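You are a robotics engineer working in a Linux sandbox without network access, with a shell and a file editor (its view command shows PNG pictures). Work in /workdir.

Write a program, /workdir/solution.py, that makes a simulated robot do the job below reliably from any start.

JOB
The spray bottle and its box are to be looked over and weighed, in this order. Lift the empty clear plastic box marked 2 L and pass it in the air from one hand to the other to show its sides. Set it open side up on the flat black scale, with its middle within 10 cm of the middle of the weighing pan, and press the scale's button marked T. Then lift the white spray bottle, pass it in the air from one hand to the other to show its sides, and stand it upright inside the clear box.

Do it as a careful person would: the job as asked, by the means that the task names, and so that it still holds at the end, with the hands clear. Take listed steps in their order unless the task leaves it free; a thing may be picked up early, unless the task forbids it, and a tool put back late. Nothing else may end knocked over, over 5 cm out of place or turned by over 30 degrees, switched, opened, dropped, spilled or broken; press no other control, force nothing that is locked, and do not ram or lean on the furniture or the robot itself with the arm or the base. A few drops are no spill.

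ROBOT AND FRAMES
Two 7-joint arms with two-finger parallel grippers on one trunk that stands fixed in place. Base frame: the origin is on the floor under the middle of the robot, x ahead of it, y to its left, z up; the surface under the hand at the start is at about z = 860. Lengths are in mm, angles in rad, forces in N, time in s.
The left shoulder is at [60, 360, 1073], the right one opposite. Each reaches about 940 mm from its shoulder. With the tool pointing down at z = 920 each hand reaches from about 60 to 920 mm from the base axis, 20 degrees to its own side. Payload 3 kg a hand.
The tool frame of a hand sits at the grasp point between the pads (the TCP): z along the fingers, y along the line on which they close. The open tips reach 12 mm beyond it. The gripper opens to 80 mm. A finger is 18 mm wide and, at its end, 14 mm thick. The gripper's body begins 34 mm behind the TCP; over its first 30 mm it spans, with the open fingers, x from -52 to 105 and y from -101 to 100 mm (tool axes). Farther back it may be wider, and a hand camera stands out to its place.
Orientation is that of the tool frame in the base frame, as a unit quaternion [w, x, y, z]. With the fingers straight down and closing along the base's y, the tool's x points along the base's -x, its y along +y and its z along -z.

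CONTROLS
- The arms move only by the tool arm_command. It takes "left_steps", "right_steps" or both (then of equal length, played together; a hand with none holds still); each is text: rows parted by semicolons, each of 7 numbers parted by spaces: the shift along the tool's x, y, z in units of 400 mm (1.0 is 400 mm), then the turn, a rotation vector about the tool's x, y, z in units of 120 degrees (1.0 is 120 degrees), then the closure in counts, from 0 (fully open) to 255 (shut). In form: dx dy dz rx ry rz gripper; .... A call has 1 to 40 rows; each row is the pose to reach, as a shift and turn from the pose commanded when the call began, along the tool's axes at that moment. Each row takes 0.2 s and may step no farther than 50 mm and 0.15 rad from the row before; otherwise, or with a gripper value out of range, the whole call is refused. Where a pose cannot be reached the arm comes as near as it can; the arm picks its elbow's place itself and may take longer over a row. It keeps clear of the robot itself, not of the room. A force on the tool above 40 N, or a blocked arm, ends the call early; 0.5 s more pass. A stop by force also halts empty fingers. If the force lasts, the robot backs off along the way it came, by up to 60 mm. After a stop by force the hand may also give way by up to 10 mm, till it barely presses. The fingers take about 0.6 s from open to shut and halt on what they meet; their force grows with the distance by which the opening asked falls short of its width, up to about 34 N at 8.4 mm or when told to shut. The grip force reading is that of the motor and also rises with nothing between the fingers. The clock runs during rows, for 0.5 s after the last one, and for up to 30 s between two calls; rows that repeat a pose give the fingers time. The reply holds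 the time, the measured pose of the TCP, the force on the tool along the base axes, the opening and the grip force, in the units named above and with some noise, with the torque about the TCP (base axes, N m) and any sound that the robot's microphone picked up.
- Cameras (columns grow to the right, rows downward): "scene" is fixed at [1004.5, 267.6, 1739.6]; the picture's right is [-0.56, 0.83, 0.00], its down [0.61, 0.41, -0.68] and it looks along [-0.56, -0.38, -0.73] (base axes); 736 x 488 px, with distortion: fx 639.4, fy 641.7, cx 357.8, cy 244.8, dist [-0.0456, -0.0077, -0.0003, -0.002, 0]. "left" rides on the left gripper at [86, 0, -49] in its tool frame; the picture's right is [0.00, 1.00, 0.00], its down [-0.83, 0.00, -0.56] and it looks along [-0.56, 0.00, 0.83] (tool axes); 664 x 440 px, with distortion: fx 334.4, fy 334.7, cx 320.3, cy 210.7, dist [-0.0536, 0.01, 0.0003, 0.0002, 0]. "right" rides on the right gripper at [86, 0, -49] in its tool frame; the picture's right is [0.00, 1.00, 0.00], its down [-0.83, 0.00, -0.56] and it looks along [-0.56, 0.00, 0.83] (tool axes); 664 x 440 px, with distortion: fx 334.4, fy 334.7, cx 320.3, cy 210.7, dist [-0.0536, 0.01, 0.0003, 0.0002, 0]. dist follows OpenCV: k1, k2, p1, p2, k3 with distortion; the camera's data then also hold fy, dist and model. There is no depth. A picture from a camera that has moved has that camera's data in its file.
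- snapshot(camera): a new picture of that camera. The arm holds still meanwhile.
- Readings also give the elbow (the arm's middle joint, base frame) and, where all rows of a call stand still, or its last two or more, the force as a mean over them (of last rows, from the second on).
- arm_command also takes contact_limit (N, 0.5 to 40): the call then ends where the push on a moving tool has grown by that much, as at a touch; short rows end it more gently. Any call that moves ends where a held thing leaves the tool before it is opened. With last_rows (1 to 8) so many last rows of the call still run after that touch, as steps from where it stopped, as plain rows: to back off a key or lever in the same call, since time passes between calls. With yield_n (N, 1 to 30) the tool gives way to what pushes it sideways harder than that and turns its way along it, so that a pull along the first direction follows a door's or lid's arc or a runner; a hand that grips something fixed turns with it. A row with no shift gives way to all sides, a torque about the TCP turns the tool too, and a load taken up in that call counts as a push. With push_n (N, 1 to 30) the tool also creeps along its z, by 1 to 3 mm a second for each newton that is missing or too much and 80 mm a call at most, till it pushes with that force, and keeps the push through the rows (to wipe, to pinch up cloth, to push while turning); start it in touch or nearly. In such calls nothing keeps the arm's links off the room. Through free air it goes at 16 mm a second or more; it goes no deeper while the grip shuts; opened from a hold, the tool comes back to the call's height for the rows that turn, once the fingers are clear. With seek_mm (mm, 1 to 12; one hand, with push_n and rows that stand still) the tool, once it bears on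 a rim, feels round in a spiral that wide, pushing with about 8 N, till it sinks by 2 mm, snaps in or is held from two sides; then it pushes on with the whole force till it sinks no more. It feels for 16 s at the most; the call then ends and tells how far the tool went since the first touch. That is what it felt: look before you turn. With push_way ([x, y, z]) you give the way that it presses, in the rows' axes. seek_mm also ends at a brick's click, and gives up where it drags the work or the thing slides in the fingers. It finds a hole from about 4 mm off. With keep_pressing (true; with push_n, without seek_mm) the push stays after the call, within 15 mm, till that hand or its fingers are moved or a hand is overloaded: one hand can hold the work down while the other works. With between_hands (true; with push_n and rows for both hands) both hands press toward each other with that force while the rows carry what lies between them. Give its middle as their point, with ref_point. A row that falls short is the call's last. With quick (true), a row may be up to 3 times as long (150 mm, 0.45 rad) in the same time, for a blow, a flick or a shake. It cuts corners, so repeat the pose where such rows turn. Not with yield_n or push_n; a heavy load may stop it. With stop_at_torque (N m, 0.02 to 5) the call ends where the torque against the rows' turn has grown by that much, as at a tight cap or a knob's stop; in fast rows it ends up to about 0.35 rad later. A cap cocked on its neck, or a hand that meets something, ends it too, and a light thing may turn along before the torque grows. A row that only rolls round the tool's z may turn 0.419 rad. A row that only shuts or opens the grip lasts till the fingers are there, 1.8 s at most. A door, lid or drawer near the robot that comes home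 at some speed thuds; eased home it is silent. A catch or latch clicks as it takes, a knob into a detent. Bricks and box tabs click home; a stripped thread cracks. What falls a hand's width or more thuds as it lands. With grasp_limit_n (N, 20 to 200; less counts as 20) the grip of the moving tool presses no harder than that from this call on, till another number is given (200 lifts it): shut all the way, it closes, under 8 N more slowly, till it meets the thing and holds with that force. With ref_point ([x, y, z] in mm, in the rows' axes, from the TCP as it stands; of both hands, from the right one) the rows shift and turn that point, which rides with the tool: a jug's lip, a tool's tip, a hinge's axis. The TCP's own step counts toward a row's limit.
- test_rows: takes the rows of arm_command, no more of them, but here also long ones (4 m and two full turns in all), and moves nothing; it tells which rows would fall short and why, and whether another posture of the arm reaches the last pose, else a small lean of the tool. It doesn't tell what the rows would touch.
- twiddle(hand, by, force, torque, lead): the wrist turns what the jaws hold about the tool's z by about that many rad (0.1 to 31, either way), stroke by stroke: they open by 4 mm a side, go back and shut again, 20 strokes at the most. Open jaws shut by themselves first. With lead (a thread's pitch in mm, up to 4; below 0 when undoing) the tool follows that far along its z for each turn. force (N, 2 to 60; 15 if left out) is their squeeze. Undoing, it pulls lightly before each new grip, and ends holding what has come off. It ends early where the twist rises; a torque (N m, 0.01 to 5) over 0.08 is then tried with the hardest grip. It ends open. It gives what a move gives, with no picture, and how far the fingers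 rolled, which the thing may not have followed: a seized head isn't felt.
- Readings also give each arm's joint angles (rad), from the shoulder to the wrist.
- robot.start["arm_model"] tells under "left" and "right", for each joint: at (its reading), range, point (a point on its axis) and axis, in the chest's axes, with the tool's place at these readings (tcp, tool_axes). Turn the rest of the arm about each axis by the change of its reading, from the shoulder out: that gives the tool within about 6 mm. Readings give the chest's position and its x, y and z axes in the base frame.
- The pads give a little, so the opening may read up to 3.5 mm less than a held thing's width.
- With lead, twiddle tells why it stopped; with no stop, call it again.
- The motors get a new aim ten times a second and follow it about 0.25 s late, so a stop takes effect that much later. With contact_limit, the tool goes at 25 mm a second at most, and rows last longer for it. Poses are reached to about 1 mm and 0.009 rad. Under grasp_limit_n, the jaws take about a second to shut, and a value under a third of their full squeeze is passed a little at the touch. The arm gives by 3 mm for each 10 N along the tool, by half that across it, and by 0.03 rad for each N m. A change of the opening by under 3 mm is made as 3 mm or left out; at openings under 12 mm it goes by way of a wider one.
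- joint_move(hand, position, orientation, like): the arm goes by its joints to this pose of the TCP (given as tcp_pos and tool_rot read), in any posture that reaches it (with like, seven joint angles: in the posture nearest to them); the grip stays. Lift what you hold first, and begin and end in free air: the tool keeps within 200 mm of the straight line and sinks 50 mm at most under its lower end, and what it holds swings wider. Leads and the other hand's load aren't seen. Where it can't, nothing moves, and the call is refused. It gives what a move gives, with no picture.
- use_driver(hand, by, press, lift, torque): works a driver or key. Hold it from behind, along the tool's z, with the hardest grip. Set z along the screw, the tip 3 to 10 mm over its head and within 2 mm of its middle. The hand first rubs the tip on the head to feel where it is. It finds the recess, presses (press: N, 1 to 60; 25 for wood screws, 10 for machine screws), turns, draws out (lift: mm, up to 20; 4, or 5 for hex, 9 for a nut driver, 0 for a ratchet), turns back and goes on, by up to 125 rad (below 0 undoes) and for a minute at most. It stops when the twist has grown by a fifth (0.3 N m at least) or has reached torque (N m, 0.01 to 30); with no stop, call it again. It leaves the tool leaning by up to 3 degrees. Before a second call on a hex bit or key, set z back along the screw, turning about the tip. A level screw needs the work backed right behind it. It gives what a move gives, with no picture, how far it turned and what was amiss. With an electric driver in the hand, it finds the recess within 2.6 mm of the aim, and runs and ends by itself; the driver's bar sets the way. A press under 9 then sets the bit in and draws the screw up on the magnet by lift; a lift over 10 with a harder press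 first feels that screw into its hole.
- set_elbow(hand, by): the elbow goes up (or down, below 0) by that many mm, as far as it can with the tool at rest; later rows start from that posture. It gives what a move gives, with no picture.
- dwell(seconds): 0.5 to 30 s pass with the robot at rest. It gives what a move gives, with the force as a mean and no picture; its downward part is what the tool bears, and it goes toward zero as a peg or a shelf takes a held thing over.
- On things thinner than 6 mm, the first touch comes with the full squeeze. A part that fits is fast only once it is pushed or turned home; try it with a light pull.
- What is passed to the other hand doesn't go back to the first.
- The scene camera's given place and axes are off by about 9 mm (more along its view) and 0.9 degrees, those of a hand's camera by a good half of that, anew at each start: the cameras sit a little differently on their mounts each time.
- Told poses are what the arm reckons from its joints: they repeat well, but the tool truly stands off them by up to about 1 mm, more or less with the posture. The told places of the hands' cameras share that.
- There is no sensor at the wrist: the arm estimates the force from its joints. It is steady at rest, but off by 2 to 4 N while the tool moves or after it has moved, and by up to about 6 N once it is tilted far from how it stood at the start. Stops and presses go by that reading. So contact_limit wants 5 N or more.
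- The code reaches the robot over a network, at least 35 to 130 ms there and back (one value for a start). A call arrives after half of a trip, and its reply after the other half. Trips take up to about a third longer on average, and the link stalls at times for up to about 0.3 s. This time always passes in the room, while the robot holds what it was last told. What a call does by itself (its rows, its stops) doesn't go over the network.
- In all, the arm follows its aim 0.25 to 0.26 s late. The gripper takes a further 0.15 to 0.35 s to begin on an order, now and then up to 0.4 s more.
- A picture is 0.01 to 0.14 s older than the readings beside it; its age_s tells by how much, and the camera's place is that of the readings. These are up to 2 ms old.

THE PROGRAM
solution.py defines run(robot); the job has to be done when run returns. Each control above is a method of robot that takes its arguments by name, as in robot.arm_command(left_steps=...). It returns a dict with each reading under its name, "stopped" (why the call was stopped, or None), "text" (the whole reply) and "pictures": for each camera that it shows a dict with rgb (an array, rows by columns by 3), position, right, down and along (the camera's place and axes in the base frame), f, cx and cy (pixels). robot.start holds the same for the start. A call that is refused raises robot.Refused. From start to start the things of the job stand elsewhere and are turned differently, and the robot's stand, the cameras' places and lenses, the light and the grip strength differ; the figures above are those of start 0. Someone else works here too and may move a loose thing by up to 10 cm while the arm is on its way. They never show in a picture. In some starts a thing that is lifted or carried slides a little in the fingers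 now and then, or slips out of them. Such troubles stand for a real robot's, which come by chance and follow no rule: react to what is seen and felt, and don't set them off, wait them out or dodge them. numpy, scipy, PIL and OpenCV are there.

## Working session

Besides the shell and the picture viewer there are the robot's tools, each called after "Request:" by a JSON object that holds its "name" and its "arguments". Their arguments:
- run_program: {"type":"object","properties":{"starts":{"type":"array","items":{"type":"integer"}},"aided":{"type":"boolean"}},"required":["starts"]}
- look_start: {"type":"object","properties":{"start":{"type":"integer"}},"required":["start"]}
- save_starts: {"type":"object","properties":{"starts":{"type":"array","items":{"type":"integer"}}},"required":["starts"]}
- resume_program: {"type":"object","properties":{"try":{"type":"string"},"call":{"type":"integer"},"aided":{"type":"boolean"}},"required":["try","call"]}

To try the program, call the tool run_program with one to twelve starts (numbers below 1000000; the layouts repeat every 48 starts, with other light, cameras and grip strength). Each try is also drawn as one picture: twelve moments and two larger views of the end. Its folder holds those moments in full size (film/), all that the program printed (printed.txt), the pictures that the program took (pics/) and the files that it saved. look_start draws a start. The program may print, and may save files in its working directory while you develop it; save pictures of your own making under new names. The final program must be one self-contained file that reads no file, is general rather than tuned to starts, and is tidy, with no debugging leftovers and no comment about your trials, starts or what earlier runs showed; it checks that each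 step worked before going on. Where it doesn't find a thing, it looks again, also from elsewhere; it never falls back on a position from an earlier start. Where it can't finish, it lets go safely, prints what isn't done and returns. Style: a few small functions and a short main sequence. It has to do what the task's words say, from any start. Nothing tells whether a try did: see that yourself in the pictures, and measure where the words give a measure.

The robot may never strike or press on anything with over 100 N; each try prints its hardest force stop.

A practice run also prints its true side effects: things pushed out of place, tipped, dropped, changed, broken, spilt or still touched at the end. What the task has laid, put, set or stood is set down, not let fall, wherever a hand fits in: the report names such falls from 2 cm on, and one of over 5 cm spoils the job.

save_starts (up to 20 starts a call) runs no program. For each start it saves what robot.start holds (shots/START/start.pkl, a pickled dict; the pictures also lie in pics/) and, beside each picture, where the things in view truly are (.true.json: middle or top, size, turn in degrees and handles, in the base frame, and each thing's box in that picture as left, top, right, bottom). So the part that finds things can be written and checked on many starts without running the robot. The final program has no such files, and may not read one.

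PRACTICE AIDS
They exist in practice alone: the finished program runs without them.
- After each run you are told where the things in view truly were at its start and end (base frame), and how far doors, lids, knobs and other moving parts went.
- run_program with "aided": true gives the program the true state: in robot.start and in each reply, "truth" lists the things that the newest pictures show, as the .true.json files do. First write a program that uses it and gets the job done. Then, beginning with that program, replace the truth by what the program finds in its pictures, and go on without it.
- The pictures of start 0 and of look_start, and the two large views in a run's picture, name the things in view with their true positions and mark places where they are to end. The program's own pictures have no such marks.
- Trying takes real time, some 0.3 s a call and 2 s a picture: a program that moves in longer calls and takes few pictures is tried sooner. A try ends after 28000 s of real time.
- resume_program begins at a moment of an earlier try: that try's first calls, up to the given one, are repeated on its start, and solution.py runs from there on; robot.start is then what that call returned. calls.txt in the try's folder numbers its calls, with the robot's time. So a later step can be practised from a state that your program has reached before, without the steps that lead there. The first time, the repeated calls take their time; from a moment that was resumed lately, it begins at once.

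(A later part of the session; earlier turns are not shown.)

Request:
{"name": "run_program", "arguments": {"starts": [88,89,91,92,93,96,148,150,170,1019,2030,5001]}}

```text
start 88: the program ran to its end; ended at 213 s after 102 calls; force stops 0; side effects: none; picture: runs/019_start88/film.png
truly, at the start (base frame, mm): finished parts box middle [425.0, 220.0, 901.0], turned -85.0 degrees; bench scale pan top [733.0, -100.0, 878.0], turned -90.0 degrees; bench scale tare button middle [629.0, -155.0, 879.0], slid to -0.0 (shut 0.0, open 2.0); spray bottle middle [470.0, -171.0, 995.0], turned 88.0 degrees; tray top [425.0, 220.0, 864.0], turned -85.0 degrees; spray bottle trigger middle [469.0, -207.0, 1085.0], turned to -0.0 degrees (shut 0.0, open 20.0); print head middle [841.0, -402.0, 1080.0], slid to 90.0 (shut 0.0, open 100.0); filament scrap middle [633.0, -228.0, 861.0], turned -60.0 degrees; printer file button middle [702.0, -394.0, 889.0], slid to -0.0 (shut 0.0, open 2.0); printer spool middle [908.0, -400.0, 1138.0], turned to -0.0 degrees (shut 0.0, open 360.0); printer heat button middle [702.0, -426.0, 889.0], slid to -0.0 (shut 0.0, open 2.0); print bed middle [820.0, -400.0, 933.0], slid to 0.0 (shut -32.0, open 32.0); bench scale middle [715.0, -100.0, 869.0], turned -90.0 degrees; printer carriage middle [840.0, -383.0, 923.0], slid to 0.0 (shut -55.0, open 30.0); small filament printer middle [829.0, -400.0, 1030.0], turned -90.0 degrees; printed peg middle [620.0, 205.0, 875.0], turned -90.0 degrees
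truly, at the end (base frame, mm): finished parts box middle [740.0, -70.0, 919.0], turned -55.0 degrees; bench scale pan top [733.0, -100.0, 878.0], turned -90.0 degrees; bench scale tare button middle [629.0, -155.0, 879.0], slid to -0.0 (shut 0.0, open 2.0); spray bottle middle [726.0, -55.0, 1017.0], turned 133.0 degrees; tray top [740.0, -70.0, 882.0], turned -55.0 degrees
truly, parts that move: bench scale tare button slides from 0 (shut) to 2 (open) mm: -0 at the start, -0 to 2 on the way, -0 at the end; spray bottle trigger turns from 0 (shut) to 20 (open) degrees: -0 at the start, -0 to -0 on the way, -0 at the end; print head slides from 0 (shut) to 100 (open) mm: 90 at the start, 90 to 90 on the way, 90 at the end; printer file button slides from 0 (shut) to 2 (open) mm: -0 at the start, -0 to -0 on the way, -0 at the end; printer spool turns from 0 (shut) to 360 (open) degrees: -0 at the start, -0 to -0 on the way, -0 at the end; printer heat button slides from 0 (shut) to 2 (open) mm: -0 at the start, -0 to -0 on the way, -0 at the end; print bed slides from -32 (shut) to 32 (open) mm: 0 at the start, 0 to 0 on the way, 0 at the end; printer carriage slides from -55 (shut) to 30 (open) mm: 0 at the start, 0 to 0 on the way, 0 at the end
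Done: the bottle stands in the tared box on the scale.

start 89: the program ran to its end; ended at 219 s after 105 calls; force stops 0; side effects: none; picture: runs/019_start89/film.png
truly, at the start (base frame, mm): finished parts box middle [510.0, 115.0, 901.0], turned -80.0 degrees; bench scale pan top [783.0, -150.0, 878.0], turned -90.0 degrees; bench scale tare button middle [679.0, -205.0, 879.0], slid to -0.0 (shut 0.0, open 2.0); spray bottle middle [574.0, -307.0, 995.0], turned 121.0 degrees; tray top [510.0, 115.0, 864.0], turned -80.0 degrees; spray bottle trigger middle [593.0, -339.0, 1085.0], turned to -0.0 degrees (shut 0.0, open 20.0); printed peg middle [670.0, 155.0, 875.0], turned -90.0 degrees; thick printed peg middle [655.0, 105.0, 875.0], turned -90.0 degrees; printed hook middle [751.0, 121.0, 864.0], turned -65.0 degrees; printed hook middle [681.0, 34.0, 864.0], turned -140.0 degrees; index card middle [680.0, 285.0, 861.0], turned -94.0 degrees; printed test cube middle [760.0, 15.0, 870.0], turned -75.0 degrees; printed base plate middle [785.0, 265.0, 866.0], turned -86.0 degrees; filament scrap middle [683.0, -278.0, 861.0], turned -60.0 degrees; printer file button middle [752.0, -444.0, 889.0], slid to -0.0 (shut 0.0, open 2.0); print head middle [891.0, -452.0, 1080.0], slid to 90.0 (shut 0.0, open 100.0)
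truly, at the end (base frame, mm): finished parts box middle [789.0, -118.0, 919.0], turned -54.0 degrees; bench scale pan top [783.0, -150.0, 878.0], turned -90.0 degrees; bench scale tare button middle [679.0, -205.0, 879.0], slid to -0.0 (shut 0.0, open 2.0); spray bottle middle [778.0, -102.0, 1017.0], turned 134.0 degrees; tray top [789.0, -118.0, 882.0], turned -54.0 degrees
truly, parts that move: bench scale tare button slides from 0 (shut) to 2 (open) mm: -0 at the start, -0 to 2 on the way, -0 at the end; spray bottle trigger turns from 0 (shut) to 20 (open) degrees: -0 at the start, -0 to -0 on the way, -0 at the end; printer file button slides from 0 (shut) to 2 (open) mm: -0 at the start, -0 to -0 on the way, -0 at the end; print head slides from 0 (shut) to 100 (open) mm: 90 at the start, 90 to 90 on the way, 90 at the end; printer heat button slides from 0 (shut) to 2 (open) mm: -0 at the start, -0 to -0 on the way, -0 at the end; printer print button slides from 0 (shut) to 2 (open) mm: -0 at the start, -0 to -0 on the way, -0 at the end; printer spool turns from 0 (shut) to 360 (open) degrees: -0 at the start, -0 to -0 on the way, -0 at the end; print bed slides from -32 (shut) to 32 (open) mm: 0 at the start, 0 to 0 on the way, 0 at the end
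Done: the bottle stands in the tared box on the scale.

start 91: the program ran to its end; ended at 233 s after 111 calls; force stops 0; side effects: none; picture: runs/019_start91/film.png
truly, at the start (base frame, mm): finished parts box middle [447.0, 189.0, 901.0], turned -86.0 degrees; bench scale pan top [733.0, -200.0, 878.0], turned -90.0 degrees; bench scale tare button middle [629.0, -255.0, 879.0], slid to -0.0 (shut 0.0, open 2.0); spray bottle middle [421.0, -129.0, 995.0], turned -128.0 degrees; tray top [447.0, 189.0, 864.0], turned -86.0 degrees; index card middle [630.0, 235.0, 861.0], turned -94.0 degrees; printed peg middle [620.0, 105.0, 875.0], turned -90.0 degrees; printed base plate middle [735.0, 215.0, 866.0], turned -86.0 degrees; spray bottle trigger middle [443.0, -100.0, 1085.0], turned to -0.0 degrees (shut 0.0, open 20.0); thick printed peg middle [605.0, 55.0, 875.0], turned -90.0 degrees; index card middle [635.0, 385.0, 861.0], turned -87.0 degrees; print head middle [841.0, -501.0, 1080.0], slid to 90.0 (shut 0.0, open 100.0); printed hook middle [701.0, 71.0, 864.0], turned -65.0 degrees; index card middle [740.0, 380.0, 861.0], turned -97.0 degrees; printer spool middle [908.0, -500.0, 1138.0], turned to -0.0 degrees (shut 0.0, open 360.0); filament scrap middle [633.0, -328.0, 861.0], turned -60.0 degrees
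truly, at the end (base frame, mm): finished parts box middle [740.0, -169.0, 919.0], turned -54.0 degrees; bench scale pan top [733.0, -200.0, 878.0], turned -90.0 degrees; bench scale tare button middle [629.0, -255.0, 879.0], slid to -0.0 (shut 0.0, open 2.0); spray bottle middle [730.0, -154.0, 1017.0], turned 134.0 degrees; tray top [740.0, -169.0, 882.0], turned -54.0 degrees; spray bottle trigger middle [755.0, -180.0, 1107.0], turned to -0.0 degrees (shut 0.0, open 20.0)
truly, parts that move: bench scale tare button slides from 0 (shut) to 2 (open) mm: -0 at the start, -0 to 2 on the way, -0 at the end; spray bottle trigger turns from 0 (shut) to 20 (open) degrees: -0 at the start, -0 to -0 on the way, -0 at the end; print head slides from 0 (shut) to 100 (open) mm: 90 at the start, 90 to 90 on the way, 90 at the end; printer spool turns from 0 (shut) to 360 (open) degrees: -0 at the start, -0 to -0 on the way, -0 at the end; printer file button slides from 0 (shut) to 2 (open) mm: -0 at the start, -0 to -0 on the way, -0 at the end; printer heat button slides from 0 (shut) to 2 (open) mm: -0 at the start, -0 to -0 on the way, -0 at the end; print bed slides from -32 (shut) to 32 (open) mm: 0 at the start, 0 to 0 on the way, 0 at the end; printer print button slides from 0 (shut) to 2 (open) mm: -0 at the start, -0 to -0 on the way, -0 at the end
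Done: the bottle stands in the tared box on the scale.

start 92: the program ran to its end; ended at 216 s after 101 calls; force stops 0; side effects: none; picture: runs/019_start92/film.png
truly, at the start (base frame, mm): finished parts box middle [506.0, 124.0, 901.0], turned 76.0 degrees; bench scale pan top [783.0, -150.0, 878.0], turned -90.0 degrees; bench scale tare button middle [679.0, -205.0, 879.0], slid to -0.0 (shut 0.0, open 2.0); spray bottle middle [547.0, -181.0, 995.0], turned 120.0 degrees; tray top [506.0, 124.0, 864.0], turned 76.0 degrees; spray bottle trigger middle [565.0, -213.0, 1085.0], turned to -0.0 degrees (shut 0.0, open 20.0); printed peg middle [670.0, 155.0, 875.0], turned -90.0 degrees; thick printed peg middle [655.0, 105.0, 875.0], turned -90.0 degrees; filament scrap middle [683.0, -278.0, 861.0], turned -60.0 degrees; index card middle [680.0, 285.0, 861.0], turned -94.0 degrees; printer file button middle [752.0, -444.0, 889.0], slid to -0.0 (shut 0.0, open 2.0); printed hook middle [751.0, 121.0, 864.0], turned -65.0 degrees; printed hook middle [681.0, 34.0, 864.0], turned -140.0 degrees; printer heat button middle [752.0, -476.0, 889.0], slid to -0.0 (shut 0.0, open 2.0); print head middle [891.0, -451.0, 1080.0], slid to 90.0 (shut 0.0, open 100.0); printer print button middle [752.0, -508.0, 889.0], slid to -0.0 (shut 0.0, open 2.0)
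truly, at the end (base frame, mm): finished parts box middle [789.0, -118.0, 919.0], turned 126.0 degrees; bench scale pan top [783.0, -150.0, 878.0], turned -90.0 degrees; bench scale tare button middle [679.0, -205.0, 879.0], slid to -0.0 (shut 0.0, open 2.0); spray bottle middle [778.0, -104.0, 1017.0], turned 134.0 degrees; tray top [789.0, -118.0, 882.0], turned 126.0 degrees
truly, parts that move: bench scale tare button slides from 0 (shut) to 2 (open) mm: -0 at the start, -0 to 2 on the way, -0 at the end; spray bottle trigger turns from 0 (shut) to 20 (open) degrees: -0 at the start, -0 to -0 on the way, -0 at the end; printer file button slides from 0 (shut) to 2 (open) mm: -0 at the start, -0 to -0 on the way, -0 at the end; printer heat button slides from 0 (shut) to 2 (open) mm: -0 at the start, -0 to -0 on the way, -0 at the end; print head slides from 0 (shut) to 100 (open) mm: 90 at the start, 90 to 90 on the way, 90 at the end; printer print button slides from 0 (shut) to 2 (open) mm: -0 at the start, -0 to -0 on the way, -0 at the end; printer power switch turns from -11 (shut) to 11 (open) degrees: -11 at the start, -11 to -11 on the way, -11 at the end; print bed slides from -32 (shut) to 32 (open) mm: 0 at the start, 0 to 0 on the way, 0 at the end
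Done: the bottle stands in the tared box on the scale.

start 93: the program ran to its end; ended at 300 s after 145 calls; force stops 0; side effects: none; picture: runs/019_start93/film.png
truly, at the start (base frame, mm): finished parts box middle [425.0, 103.0, 901.0], turned 103.0 degrees; bench scale pan top [733.0, -100.0, 878.0], turned -90.0 degrees; bench scale tare button middle [629.0, -155.0, 879.0], slid to -0.0 (shut 0.0, open 2.0); spray bottle middle [444.0, -282.0, 995.0], turned 156.0 degrees; tray top [425.0, 103.0, 864.0], turned 103.0 degrees; spray bottle trigger middle [478.0, -297.0, 1085.0], turned to -0.0 degrees (shut 0.0, open 20.0); thick printed peg middle [605.0, 155.0, 875.0], turned -90.0 degrees; printed peg middle [620.0, 205.0, 875.0], turned -90.0 degrees; printed hook middle [631.0, 84.0, 864.0], turned -140.0 degrees; printed hook middle [701.0, 171.0, 864.0], turned -65.0 degrees; printed test cube middle [710.0, 65.0, 870.0], turned -75.0 degrees; print head middle [841.0, -401.0, 1080.0], slid to 90.0 (shut 0.0, open 100.0); printer file button middle [702.0, -394.0, 889.0], slid to -0.0 (shut 0.0, open 2.0); printer heat button middle [702.0, -426.0, 889.0], slid to -0.0 (shut 0.0, open 2.0); filament scrap middle [633.0, -228.0, 861.0], turned -60.0 degrees; printer print button middle [702.0, -458.0, 889.0], slid to -0.0 (shut 0.0, open 2.0)
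truly, at the end (base frame, mm): finished parts box middle [738.0, -68.0, 919.0], turned 125.0 degrees; bench scale pan top [733.0, -100.0, 878.0], turned -90.0 degrees; bench scale tare button middle [629.0, -155.0, 879.0], slid to -0.0 (shut 0.0, open 2.0); spray bottle middle [728.0, -51.0, 1017.0], turned 134.0 degrees; tray top [738.0, -68.0, 882.0], turned 125.0 degrees
truly, parts that move: bench scale tare button slides from 0 (shut) to 2 (open) mm: -0 at the start, -0 to 2 on the way, -0 at the end; spray bottle trigger turns from 0 (shut) to 20 (open) degrees: -0 at the start, -0 to -0 on the way, -0 at the end; print head slides from 0 (shut) to 100 (open) mm: 90 at the start, 90 to 90 on the way, 90 at the end; printer file button slides from 0 (shut) to 2 (open) mm: -0 at the start, -0 to -0 on the way, -0 at the end; printer heat button slides from 0 (shut) to 2 (open) mm: -0 at the start, -0 to -0 on the way, -0 at the end; printer print button slides from 0 (shut) to 2 (open) mm: -0 at the start, -0 to -0 on the way, -0 at the end; printer power switch turns from -11 (shut) to 11 (open) degrees: -11 at the start, -11 to -11 on the way, -11 at the end; print bed slides from -32 (shut) to 32 (open) mm: 0 at the start, 0 to 0 on the way, 0 at the end
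Trouble while trying to pass the box from the left hand to the right: the box is not to be seen in the left hand
Trouble while trying to pass the box from the left hand to the right: the box slipped out of the right hand
Done: the bottle stands in the tared box on the scale.

start 96: the program ran to its end; ended at 222 s after 103 calls; force stops 0; side effects: none; picture: runs/019_start96/film.png
truly, at the start (base frame, mm): finished parts box middle [484.0, 124.0, 901.0], turned -10.0 degrees; bench scale pan top [783.0, -200.0, 878.0], turned -90.0 degrees; bench scale tare button middle [679.0, -255.0, 879.0], slid to -0.0 (shut 0.0, open 2.0); spray bottle middle [437.0, -200.0, 995.0], turned 166.0 degrees; tray top [484.0, 124.0, 864.0], turned -10.0 degrees; spray bottle trigger middle [473.0, -208.0, 1085.0], turned to -0.0 degrees (shut 0.0, open 20.0); thick printed peg middle [655.0, 55.0, 875.0], turned -90.0 degrees; printed peg middle [670.0, 105.0, 875.0], turned -90.0 degrees; printed hook middle [681.0, -16.0, 864.0], turned -140.0 degrees; index card middle [680.0, 235.0, 861.0], turned -94.0 degrees; filament scrap middle [683.0, -328.0, 861.0], turned -60.0 degrees; printed hook middle [751.0, 71.0, 864.0], turned -65.0 degrees; printed test cube middle [760.0, -35.0, 870.0], turned -75.0 degrees
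truly, at the end (base frame, mm): finished parts box middle [789.0, -168.0, 919.0], turned 126.0 degrees; bench scale pan top [783.0, -200.0, 878.0], turned -90.0 degrees; bench scale tare button middle [679.0, -255.0, 879.0], slid to -0.0 (shut 0.0, open 2.0); spray bottle middle [778.0, -152.0, 1017.0], turned 135.0 degrees; tray top [789.0, -168.0, 882.0], turned 126.0 degrees
truly, parts that move: bench scale tare button slides from 0 (shut) to 2 (open) mm: -0 at the start, -0 to 2 on the way, -0 at the end; spray bottle trigger turns from 0 (shut) to 20 (open) degrees: -0 at the start, -0 to -0 on the way, -0 at the end; print head slides from 0 (shut) to 100 (open) mm: 90 at the start, 90 to 90 on the way, 90 at the end; printer spool turns from 0 (shut) to 360 (open) degrees: -0 at the start, -0 to -0 on the way, -0 at the end; printer power switch turns from -11 (shut) to 11 (open) degrees: -11 at the start, -11 to -11 on the way, -11 at the end; print bed slides from -32 (shut) to 32 (open) mm: 0 at the start, 0 to 0 on the way, 0 at the end; printer carriage slides from -55 (shut) to 30 (open) mm: 0 at the start, 0 to 0 on the way, 0 at the end; printer print button slides from 0 (shut) to 2 (open) mm: -0 at the start, -0 to -0 on the way, -0 at the end
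Done: the bottle stands in the tared box on the scale.

start 148: the program ran to its end; ended at 221 s after 102 calls; force stops 0; side effects: none; picture: runs/019_start148/film.png
truly, at the start (base frame, mm): finished parts box middle [538.0, 1.0, 901.0], turned -99.0 degrees; bench scale pan top [833.0, -150.0, 878.0], turned -90.0 degrees; bench scale tare button middle [729.0, -205.0, 879.0], slid to -0.0 (shut 0.0, open 2.0); spray bottle middle [535.0, -225.0, 995.0], turned 56.0 degrees; tray top [538.0, 1.0, 864.0], turned -99.0 degrees; spray bottle trigger middle [514.0, -256.0, 1085.0], turned to -0.0 degrees (shut 0.0, open 20.0); thick printed peg middle [705.0, 105.0, 875.0], turned -90.0 degrees; printed peg middle [720.0, 155.0, 875.0], turned -90.0 degrees; printed hook middle [731.0, 34.0, 864.0], turned -140.0 degrees; printed hook middle [801.0, 121.0, 864.0], turned -65.0 degrees; index card middle [730.0, 285.0, 861.0], turned -94.0 degrees; printed test cube middle [810.0, 15.0, 870.0], turned -75.0 degrees; printed base plate middle [835.0, 265.0, 866.0], turned -86.0 degrees; filament scrap middle [733.0, -278.0, 861.0], turned -60.0 degrees; printer file button middle [802.0, -444.0, 889.0], slid to -0.0 (shut 0.0, open 2.0)
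truly, at the end (base frame, mm): finished parts box middle [839.0, -115.0, 919.0], turned -54.0 degrees; bench scale pan top [833.0, -150.0, 878.0], turned -90.0 degrees; bench scale tare button middle [729.0, -205.0, 879.0], slid to -0.0 (shut 0.0, open 2.0); spray bottle middle [822.0, -103.0, 1017.0], turned 134.0 degrees; tray top [839.0, -115.0, 882.0], turned -54.0 degrees
truly, parts that move: bench scale tare button slides from 0 (shut) to 2 (open) mm: -0 at the start, -0 to 2 on the way, -0 at the end; spray bottle trigger turns from 0 (shut) to 20 (open) degrees: -0 at the start, -0 to -0 on the way, -0 at the end; printer file button slides from 0 (shut) to 2 (open) mm: -0 at the start, -0 to -0 on the way, -0 at the end; print head slides from 0 (shut) to 100 (open) mm: 90 at the start, 90 to 90 on the way, 90 at the end; print bed slides from -32 (shut) to 32 (open) mm: 0 at the start, 0 to 0 on the way, 0 at the end; printer spool turns from 0 (shut) to 360 (open) degrees: -0 at the start, -0 to -0 on the way, -0 at the end; printer carriage slides from -55 (shut) to 30 (open) mm: 0 at the start, 0 to 0 on the way, 0 at the end; printer power switch turns from -11 (shut) to 11 (open) degrees: -11 at the start, -11 to -11 on the way, -11 at the end
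Done: the bottle stands in the tared box on the scale.

start 150: the program ran to its end; ended at 219 s after 102 calls; force stops 0; side effects: none; picture: runs/019_start150/film.png
truly, at the start (base frame, mm): finished parts box middle [453.0, -48.0, 901.0], turned 91.0 degrees; bench scale pan top [733.0, -150.0, 878.0], turned -90.0 degrees; bench scale tare button middle [629.0, -205.0, 879.0], slid to -0.0 (shut 0.0, open 2.0); spray bottle middle [378.0, -325.0, 995.0], turned 180.0 degrees; tray top [453.0, -48.0, 864.0], turned 91.0 degrees; spray bottle trigger middle [415.0, -325.0, 1085.0], turned to -0.0 degrees (shut 0.0, open 20.0); thick printed peg middle [605.0, 105.0, 875.0], turned -90.0 degrees; printed peg middle [620.0, 155.0, 875.0], turned -90.0 degrees; printed hook middle [631.0, 34.0, 864.0], turned -140.0 degrees; printed hook middle [701.0, 121.0, 864.0], turned -65.0 degrees; printed test cube middle [710.0, 15.0, 870.0], turned -75.0 degrees; printed base plate middle [735.0, 265.0, 866.0], turned -86.0 degrees; index card middle [630.0, 285.0, 861.0], turned -94.0 degrees; washer middle [855.0, 45.0, 875.0], turned -90.0 degrees; parts dish middle [880.0, 50.0, 881.0], turned -90.0 degrees; nut middle [890.0, 70.0, 878.0], turned -80.0 degrees
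truly, at the end (base frame, mm): finished parts box middle [740.0, -120.0, 919.0], turned 126.0 degrees; bench scale pan top [733.0, -150.0, 878.0], turned -90.0 degrees; bench scale tare button middle [629.0, -205.0, 879.0], slid to -0.0 (shut 0.0, open 2.0); spray bottle middle [727.0, -105.0, 1017.0], turned 134.0 degrees; tray top [740.0, -120.0, 882.0], turned 126.0 degrees; spray bottle trigger middle [752.0, -132.0, 1107.0], turned to -0.0 degrees (shut 0.0, open 20.0)
truly, parts that move: bench scale tare button slides from 0 (shut) to 2 (open) mm: -0 at the start, -0 to 2 on the way, -0 at the end; spray bottle trigger turns from 0 (shut) to 20 (open) degrees: -0 at the start, -0 to -0 on the way, -0 at the end; print head slides from 0 (shut) to 100 (open) mm: 90 at the start, 90 to 90 on the way, 90 at the end; printer file button slides from 0 (shut) to 2 (open) mm: -0 at the start, -0 to -0 on the way, -0 at the end; printer spool turns from 0 (shut) to 360 (open) degrees: -0 at the start, -0 to -0 on the way, -0 at the end; print bed slides from -32 (shut) to 32 (open) mm: 0 at the start, 0 to 0 on the way, 0 at the end; printer power switch turns from -11 (shut) to 11 (open) degrees: -11 at the start, -11 to -11 on the way, -11 at the end; printer print button slides from 0 (shut) to 2 (open) mm: -0 at the start, -0 to -0 on the way, -0 at the end
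Done: the bottle stands in the tared box on the scale.

start 170: the program ran to its end; ended at 226 s after 103 calls; force stops 0; side effects: none; picture: runs/019_start170/film.png
truly, at the start (base frame, mm): finished parts box middle [432.0, 409.0, 901.0], turned -69.0 degrees; bench scale pan top [733.0, -100.0, 878.0], turned -90.0 degrees; bench scale tare button middle [629.0, -155.0, 879.0], slid to -0.0 (shut 0.0, open 2.0); spray bottle middle [512.0, -29.0, 995.0], turned -113.0 degrees; tray top [432.0, 409.0, 864.0], turned -69.0 degrees; spray bottle trigger middle [526.0, 5.0, 1085.0], turned to -0.0 degrees (shut 0.0, open 20.0); index card middle [630.0, 335.0, 861.0], turned -94.0 degrees; printed peg middle [620.0, 205.0, 875.0], turned -90.0 degrees; bench scale middle [715.0, -100.0, 869.0], turned -90.0 degrees; thick printed peg middle [605.0, 155.0, 875.0], turned -90.0 degrees; index card middle [635.0, 485.0, 861.0], turned -87.0 degrees; printed base plate middle [735.0, 315.0, 866.0], turned -86.0 degrees; filament scrap middle [633.0, -228.0, 861.0], turned -60.0 degrees; print head middle [841.0, -402.0, 1080.0], slid to 90.0 (shut 0.0, open 100.0); printed hook middle [701.0, 171.0, 864.0], turned -65.0 degrees; filament scrap middle [809.0, -202.0, 861.0], turned 20.0 degrees
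truly, at the end (base frame, mm): finished parts box middle [739.0, -67.0, 919.0], turned -54.0 degrees; bench scale pan top [733.0, -100.0, 878.0], turned -90.0 degrees; bench scale tare button middle [629.0, -155.0, 879.0], slid to -0.0 (shut 0.0, open 2.0); spray bottle middle [728.0, -53.0, 1017.0], turned 134.0 degrees; tray top [739.0, -67.0, 882.0], turned -54.0 degrees
truly, parts that move: bench scale tare button slides from 0 (shut) to 2 (open) mm: -0 at the start, -0 to 2 on the way, -0 at the end; spray bottle trigger turns from 0 (shut) to 20 (open) degrees: -0 at the start, -0 to -0 on the way, -0 at the end; print head slides from 0 (shut) to 100 (open) mm: 90 at the start, 90 to 90 on the way, 90 at the end; printer spool turns from 0 (shut) to 360 (open) degrees: -0 at the start, -0 to -0 on the way, -0 at the end; printer file button slides from 0 (shut) to 2 (open) mm: -0 at the start, -0 to -0 on the way, -0 at the end; print bed slides from -32 (shut) to 32 (open) mm: 0 at the start, 0 to 0 on the way, 0 at the end; printer heat button slides from 0 (shut) to 2 (open) mm: -0 at the start, -0 to -0 on the way, -0 at the end; printer power switch turns from -11 (shut) to 11 (open) degrees: -11 at the start, -11 to -11 on the way, -11 at the end
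Done: the bottle stands in the tared box on the scale.

start 1019: the program ran to its end; ended at 212 s after 101 calls; force stops 0; side effects: none; picture: runs/019_start1019/film.png
truly, at the start (base frame, mm): finished parts box middle [508.0, 112.0, 901.0], turned -89.0 degrees; bench scale pan top [833.0, -150.0, 878.0], turned -90.0 degrees; bench scale tare button middle [729.0, -205.0, 879.0], slid to -0.0 (shut 0.0, open 2.0); spray bottle middle [524.0, -309.0, 995.0], turned 41.0 degrees; tray top [508.0, 112.0, 864.0], turned -89.0 degrees; spray bottle trigger middle [496.0, -333.0, 1085.0], turned to -0.0 degrees (shut 0.0, open 20.0); thick printed peg middle [705.0, 105.0, 875.0], turned -90.0 degrees; printed peg middle [720.0, 155.0, 875.0], turned -90.0 degrees; printed hook middle [731.0, 34.0, 864.0], turned -140.0 degrees; printed hook middle [801.0, 121.0, 864.0], turned -65.0 degrees; index card middle [730.0, 285.0, 861.0], turned -94.0 degrees; printed test cube middle [810.0, 15.0, 870.0], turned -75.0 degrees; printed base plate middle [835.0, 265.0, 866.0], turned -86.0 degrees
truly, at the end (base frame, mm): finished parts box middle [837.0, -119.0, 919.0], turned -55.0 degrees; bench scale pan top [833.0, -150.0, 878.0], turned -90.0 degrees; bench scale tare button middle [729.0, -205.0, 879.0], slid to -0.0 (shut 0.0, open 2.0); spray bottle middle [825.0, -104.0, 1017.0], turned 134.0 degrees; tray top [837.0, -119.0, 882.0], turned -55.0 degrees
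truly, parts that move: bench scale tare button slides from 0 (shut) to 2 (open) mm: -0 at the start, -0 to 2 on the way, -0 at the end; spray bottle trigger turns from 0 (shut) to 20 (open) degrees: -0 at the start, -0 to -0 on the way, -0 at the end; printer file button slides from 0 (shut) to 2 (open) mm: -0 at the start, -0 to -0 on the way, -0 at the end; printer heat button slides from 0 (shut) to 2 (open) mm: -0 at the start, -0 to -0 on the way, -0 at the end; printer print button slides from 0 (shut) to 2 (open) mm: -0 at the start, -0 to -0 on the way, -0 at the end; print head slides from 0 (shut) to 100 (open) mm: 90 at the start, 90 to 90 on the way, 90 at the end; printer power switch turns from -11 (shut) to 11 (open) degrees: -11 at the start, -11 to -11 on the way, -11 at the end; print bed slides from -32 (shut) to 32 (open) mm: 0 at the start, 0 to 0 on the way, 0 at the end
Done: the bottle stands in the tared box on the scale.

start 2030: the program ran to its end; ended at 222 s after 102 calls; force stops 0; side effects: none; picture: runs/019_start2030/film.png
truly, at the start (base frame, mm): finished parts box middle [444.0, 173.0, 901.0], turned -97.0 degrees; bench scale pan top [733.0, -150.0, 878.0], turned -90.0 degrees; bench scale tare button middle [629.0, -205.0, 879.0], slid to -0.0 (shut 0.0, open 2.0); spray bottle middle [378.0, -206.0, 995.0], turned 87.0 degrees; tray top [444.0, 173.0, 864.0], turned -97.0 degrees; spray bottle trigger middle [376.0, -243.0, 1085.0], turned to -0.0 degrees (shut 0.0, open 20.0); filament scrap middle [633.0, -278.0, 861.0], turned -60.0 degrees; thick printed peg middle [605.0, 105.0, 875.0], turned -90.0 degrees; printer file button middle [702.0, -444.0, 889.0], slid to -0.0 (shut 0.0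, open 2.0); printed peg middle [620.0, 155.0, 875.0], turned -90.0 degrees; printer heat button middle [702.0, -476.0, 889.0], slid to -0.0 (shut 0.0, open 2.0); print head middle [841.0, -451.0, 1080.0], slid to 90.0 (shut 0.0, open 100.0); printer print button middle [702.0, -508.0, 889.0], slid to -0.0 (shut 0.0, open 2.0); index card middle [630.0, 285.0, 861.0], turned -94.0 degrees; printed hook middle [631.0, 34.0, 864.0], turned -140.0 degrees; bench scale middle [715.0, -150.0, 869.0], turned -90.0 degrees
truly, at the end (base frame, mm): finished parts box middle [738.0, -116.0, 919.0], turned -54.0 degrees; bench scale pan top [733.0, -150.0, 878.0], turned -90.0 degrees; bench scale tare button middle [629.0, -205.0, 879.0], slid to -0.0 (shut 0.0, open 2.0); spray bottle middle [729.0, -102.0, 1017.0], turned 134.0 degrees; tray top [738.0, -116.0, 882.0], turned -54.0 degrees; spray bottle trigger middle [755.0, -128.0, 1107.0], turned to -0.0 degrees (shut 0.0, open 20.0)
truly, parts that move: bench scale tare button slides from 0 (shut) to 2 (open) mm: -0 at the start, -0 to 2 on the way, -0 at the end; spray bottle trigger turns from 0 (shut) to 20 (open) degrees: -0 at the start, -0 to -0 on the way, -0 at the end; printer file button slides from 0 (shut) to 2 (open) mm: -0 at the start, -0 to -0 on the way, -0 at the end; printer heat button slides from 0 (shut) to 2 (open) mm: -0 at the start, -0 to -0 on the way, -0 at the end; print head slides from 0 (shut) to 100 (open) mm: 90 at the start, 90 to 90 on the way, 90 at the end; printer print button slides from 0 (shut) to 2 (open) mm: -0 at the start, -0 to -0 on the way, -0 at the end; printer power switch turns from -11 (shut) to 11 (open) degrees: -11 at the start, -11 to -11 on the way, -11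 at the end; print bed slides from -32 (shut) to 32 (open) mm: 0 at the start, 0 to 0 on the way, 0 at the end
Done: the bottle stands in the tared box on the scale.

start 5001: the program ran to its end; ended at 225 s after 104 calls; force stops 0; side effects: none; picture: runs/019_start5001/film.png
truly, at the start (base frame, mm): finished parts box middle [545.0, 81.0, 901.0], turned 71.0 degrees; bench scale pan top [833.0, -150.0, 878.0], turned -90.0 degrees; bench scale tare button middle [729.0, -205.0, 879.0], slid to -0.0 (shut 0.0, open 2.0); spray bottle middle [459.0, -155.0, 995.0], turned -70.0 degrees; tray top [545.0, 81.0, 864.0], turned 71.0 degrees; spray bottle trigger middle [446.0, -120.0, 1085.0], turned to -0.0 degrees (shut 0.0, open 20.0); thick printed peg middle [705.0, 105.0, 875.0], turned -90.0 degrees; printed peg middle [720.0, 155.0, 875.0], turned -90.0 degrees; printed hook middle [731.0, 34.0, 864.0], turned -140.0 degrees; index card middle [730.0, 285.0, 861.0], turned -94.0 degrees; print head middle [941.0, -451.0, 1080.0], slid to 90.0 (shut 0.0, open 100.0); printed hook middle [801.0, 121.0, 864.0], turned -65.0 degrees; printer file button middle [802.0, -444.0, 889.0], slid to -0.0 (shut 0.0, open 2.0); filament scrap middle [733.0, -278.0, 861.0], turned -60.0 degrees; printer heat button middle [802.0, -476.0, 889.0], slid to -0.0 (shut 0.0, open 2.0); printed test cube middle [810.0, 15.0, 870.0], turned -75.0 degrees
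truly, at the end (base frame, mm): finished parts box middle [840.0, -120.0, 919.0], turned 126.0 degrees; bench scale pan top [833.0, -150.0, 878.0], turned -90.0 degrees; bench scale tare button middle [729.0, -205.0, 879.0], slid to -0.0 (shut 0.0, open 2.0); spray bottle middle [830.0, -104.0, 1017.0], turned 134.0 degrees; tray top [840.0, -120.0, 882.0], turned 126.0 degrees
truly, parts that move: bench scale tare button slides from 0 (shut) to 2 (open) mm: -0 at the start, -0 to 2 on the way, -0 at the end; spray bottle trigger turns from 0 (shut) to 20 (open) degrees: -0 at the start, -0 to -0 on the way, -0 at the end; print head slides from 0 (shut) to 100 (open) mm: 90 at the start, 90 to 90 on the way, 90 at the end; printer file button slides from 0 (shut) to 2 (open) mm: -0 at the start, -0 to -0 on the way, -0 at the end; printer heat button slides from 0 (shut) to 2 (open) mm: -0 at the start, -0 to -0 on the way, -0 at the end; printer print button slides from 0 (shut) to 2 (open) mm: -0 at the start, -0 to -0 on the way, -0 at the end; printer power switch turns from -11 (shut) to 11 (open) degrees: -11 at the start, -11 to -11 on the way, -11 at the end; print bed slides from -32 (shut) to 32 (open) mm: 0 at the start, 0 to 0 on the way, 0 at the end
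Done: the bottle stands in the tared box on the scale.
```

```bash
cd /workdir; ls runs | tail -30; cat runs/019_start93/printed.txt; cat runs/019_start93/calls.txt | head -150
```

```text
017_start76
017_start78
017_start79
017_start80
017_start81
017_start82
017_start83
017_start84
017_start85
017_start86
017_start87
018_start75
018_start76
018_start78
018_start79
018_start80
018_start81
018_start82
019_start1019
019_start148
019_start150
019_start170
019_start2030
019_start5001
019_start88
019_start89
019_start91
019_start92
019_start93
019_start96
Trouble while trying to pass the box from the left hand to the right: the box is not to be seen in the left hand
Trouble while trying to pass the box from the left hand to the right: the box slipped out of the right hand
Done: the bottle stands in the tared box on the scale.
1 2.2 s arm_command
2 4.3 s arm_command
3 7.3 s arm_command
4 7.3 s snapshot
5 7.4 s snapshot
6 10.2 s arm_command
7 10.2 s snapshot
8 10.3 s snapshot
9 13.0 s arm_command
10 13.1 s snapshot
11 13.1 s snapshot
12 16.3 s arm_command
13 16.4 s snapshot
14 16.4 s snapshot
15 33.0 s arm_command
16 33.8 s arm_command
17 33.8 s snapshot
18 35.7 s arm_command
19 35.7 s snapshot
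20 37.6 s arm_command
21 37.6 s snapshot
22 40.7 s arm_command
23 42.6 s arm_command
24 44.8 s arm_command
25 47.1 s arm_command
26 50.9 s arm_command
27 54.0 s arm_command
28 56.1 s arm_command
29 58.5 s arm_command
30 58.5 s snapshot
31 62.0 s arm_command
32 65.3 s arm_command
33 65.4 s snapshot
34 68.0 s arm_command
35 68.1 s snapshot
36 69.9 s arm_command
37 70.0 s snapshot
38 72.9 s arm_command
39 75.1 s arm_command
40 77.3 s arm_command
41 80.6 s arm_command
42 82.6 s arm_command
43 84.7 s arm_command
44 88.7 s arm_command
45 88.7 s snapshot
46 90.5 s arm_command
47 90.5 s snapshot
48 92.5 s arm_command
49 92.6 s snapshot
50 94.2 s arm_command
51 96.5 s arm_command
52 100.6 s arm_command
53 102.1 s arm_command
54 103.7 s arm_command
55 107.6 s arm_command
56 107.7 s snapshot
57 109.8 s arm_command
58 109.9 s snapshot
59 111.8 s arm_command
60 111.9 s snapshot
61 114.3 s arm_command
62 118.6 s arm_command
63 120.8 s arm_command
64 122.0 s arm_command
65 123.4 s arm_command
66 125.7 s arm_command
67 127.8 s arm_command
68 130.2 s arm_command
69 132.1 s arm_command
70 134.7 s arm_command
71 136.8 s arm_command
72 140.8 s arm_command
73 143.7 s arm_command
74 143.8 s snapshot
75 148.6 s arm_command
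76 148.6 s snapshot
77 151.3 s arm_command
78 151.3 s snapshot
79 153.2 s arm_command
80 153.2 s snapshot
81 156.2 s arm_command
82 158.3 s arm_command
83 160.4 s arm_command
84 163.8 s arm_command
85 165.7 s arm_command
86 167.9 s arm_command
87 171.8 s arm_command
88 171.9 s snapshot
89 174.1 s arm_command
90 178.4 s arm_command
91 180.6 s arm_command
92 182.9 s arm_command
93 185.3 s arm_command
94 187.4 s arm_command
95 190.3 s arm_command
96 190.4 s snapshot
97 195.2 s arm_command
98 195.2 s snapshot
99 198.5 s arm_command
100 201.4 s arm_command
101 203.7 s arm_command
102 203.8 s snapshot
103 206.8 s arm_command
104 210.8 s arm_command
105 210.8 s snapshot
106 215.7 s arm_command
107 218.6 s arm_command
108 220.6 s arm_command
109 220.6 s snapshot
110 223.4 s arm_command
111 226.2 s arm_command
112 229.7 s arm_command
113 229.8 s snapshot
114 231.6 s arm_command
115 231.7 s snapshot
116 233.5 s arm_command
117 233.6 s snapshot
118 236.6 s arm_command
119 238.7 s arm_command
120 240.9 s arm_command
121 245.6 s arm_command
122 247.6 s arm_command
123 250.7 s arm_command
124 250.8 s snapshot
125 254.0 s arm_command
126 258.2 s arm_command
127 260.4 s arm_command
128 262.3 s arm_command
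129 264.7 s arm_command
130 268.7 s arm_command
131 270.6 s arm_command
132 272.8 s arm_command
133 275.5 s arm_command
134 275.6 s snapshot
135 280.0 s arm_command
136 280.0 s snapshot
137 283.1 s arm_command
138 283.1 s snapshot
139 285.7 s arm_command
140 288.2 s arm_command
141 290.6 s arm_command
142 292.5 s arm_command
143 297.1 s arm_command
144 297.2 s snapshot
145 300.1 s arm_command
```

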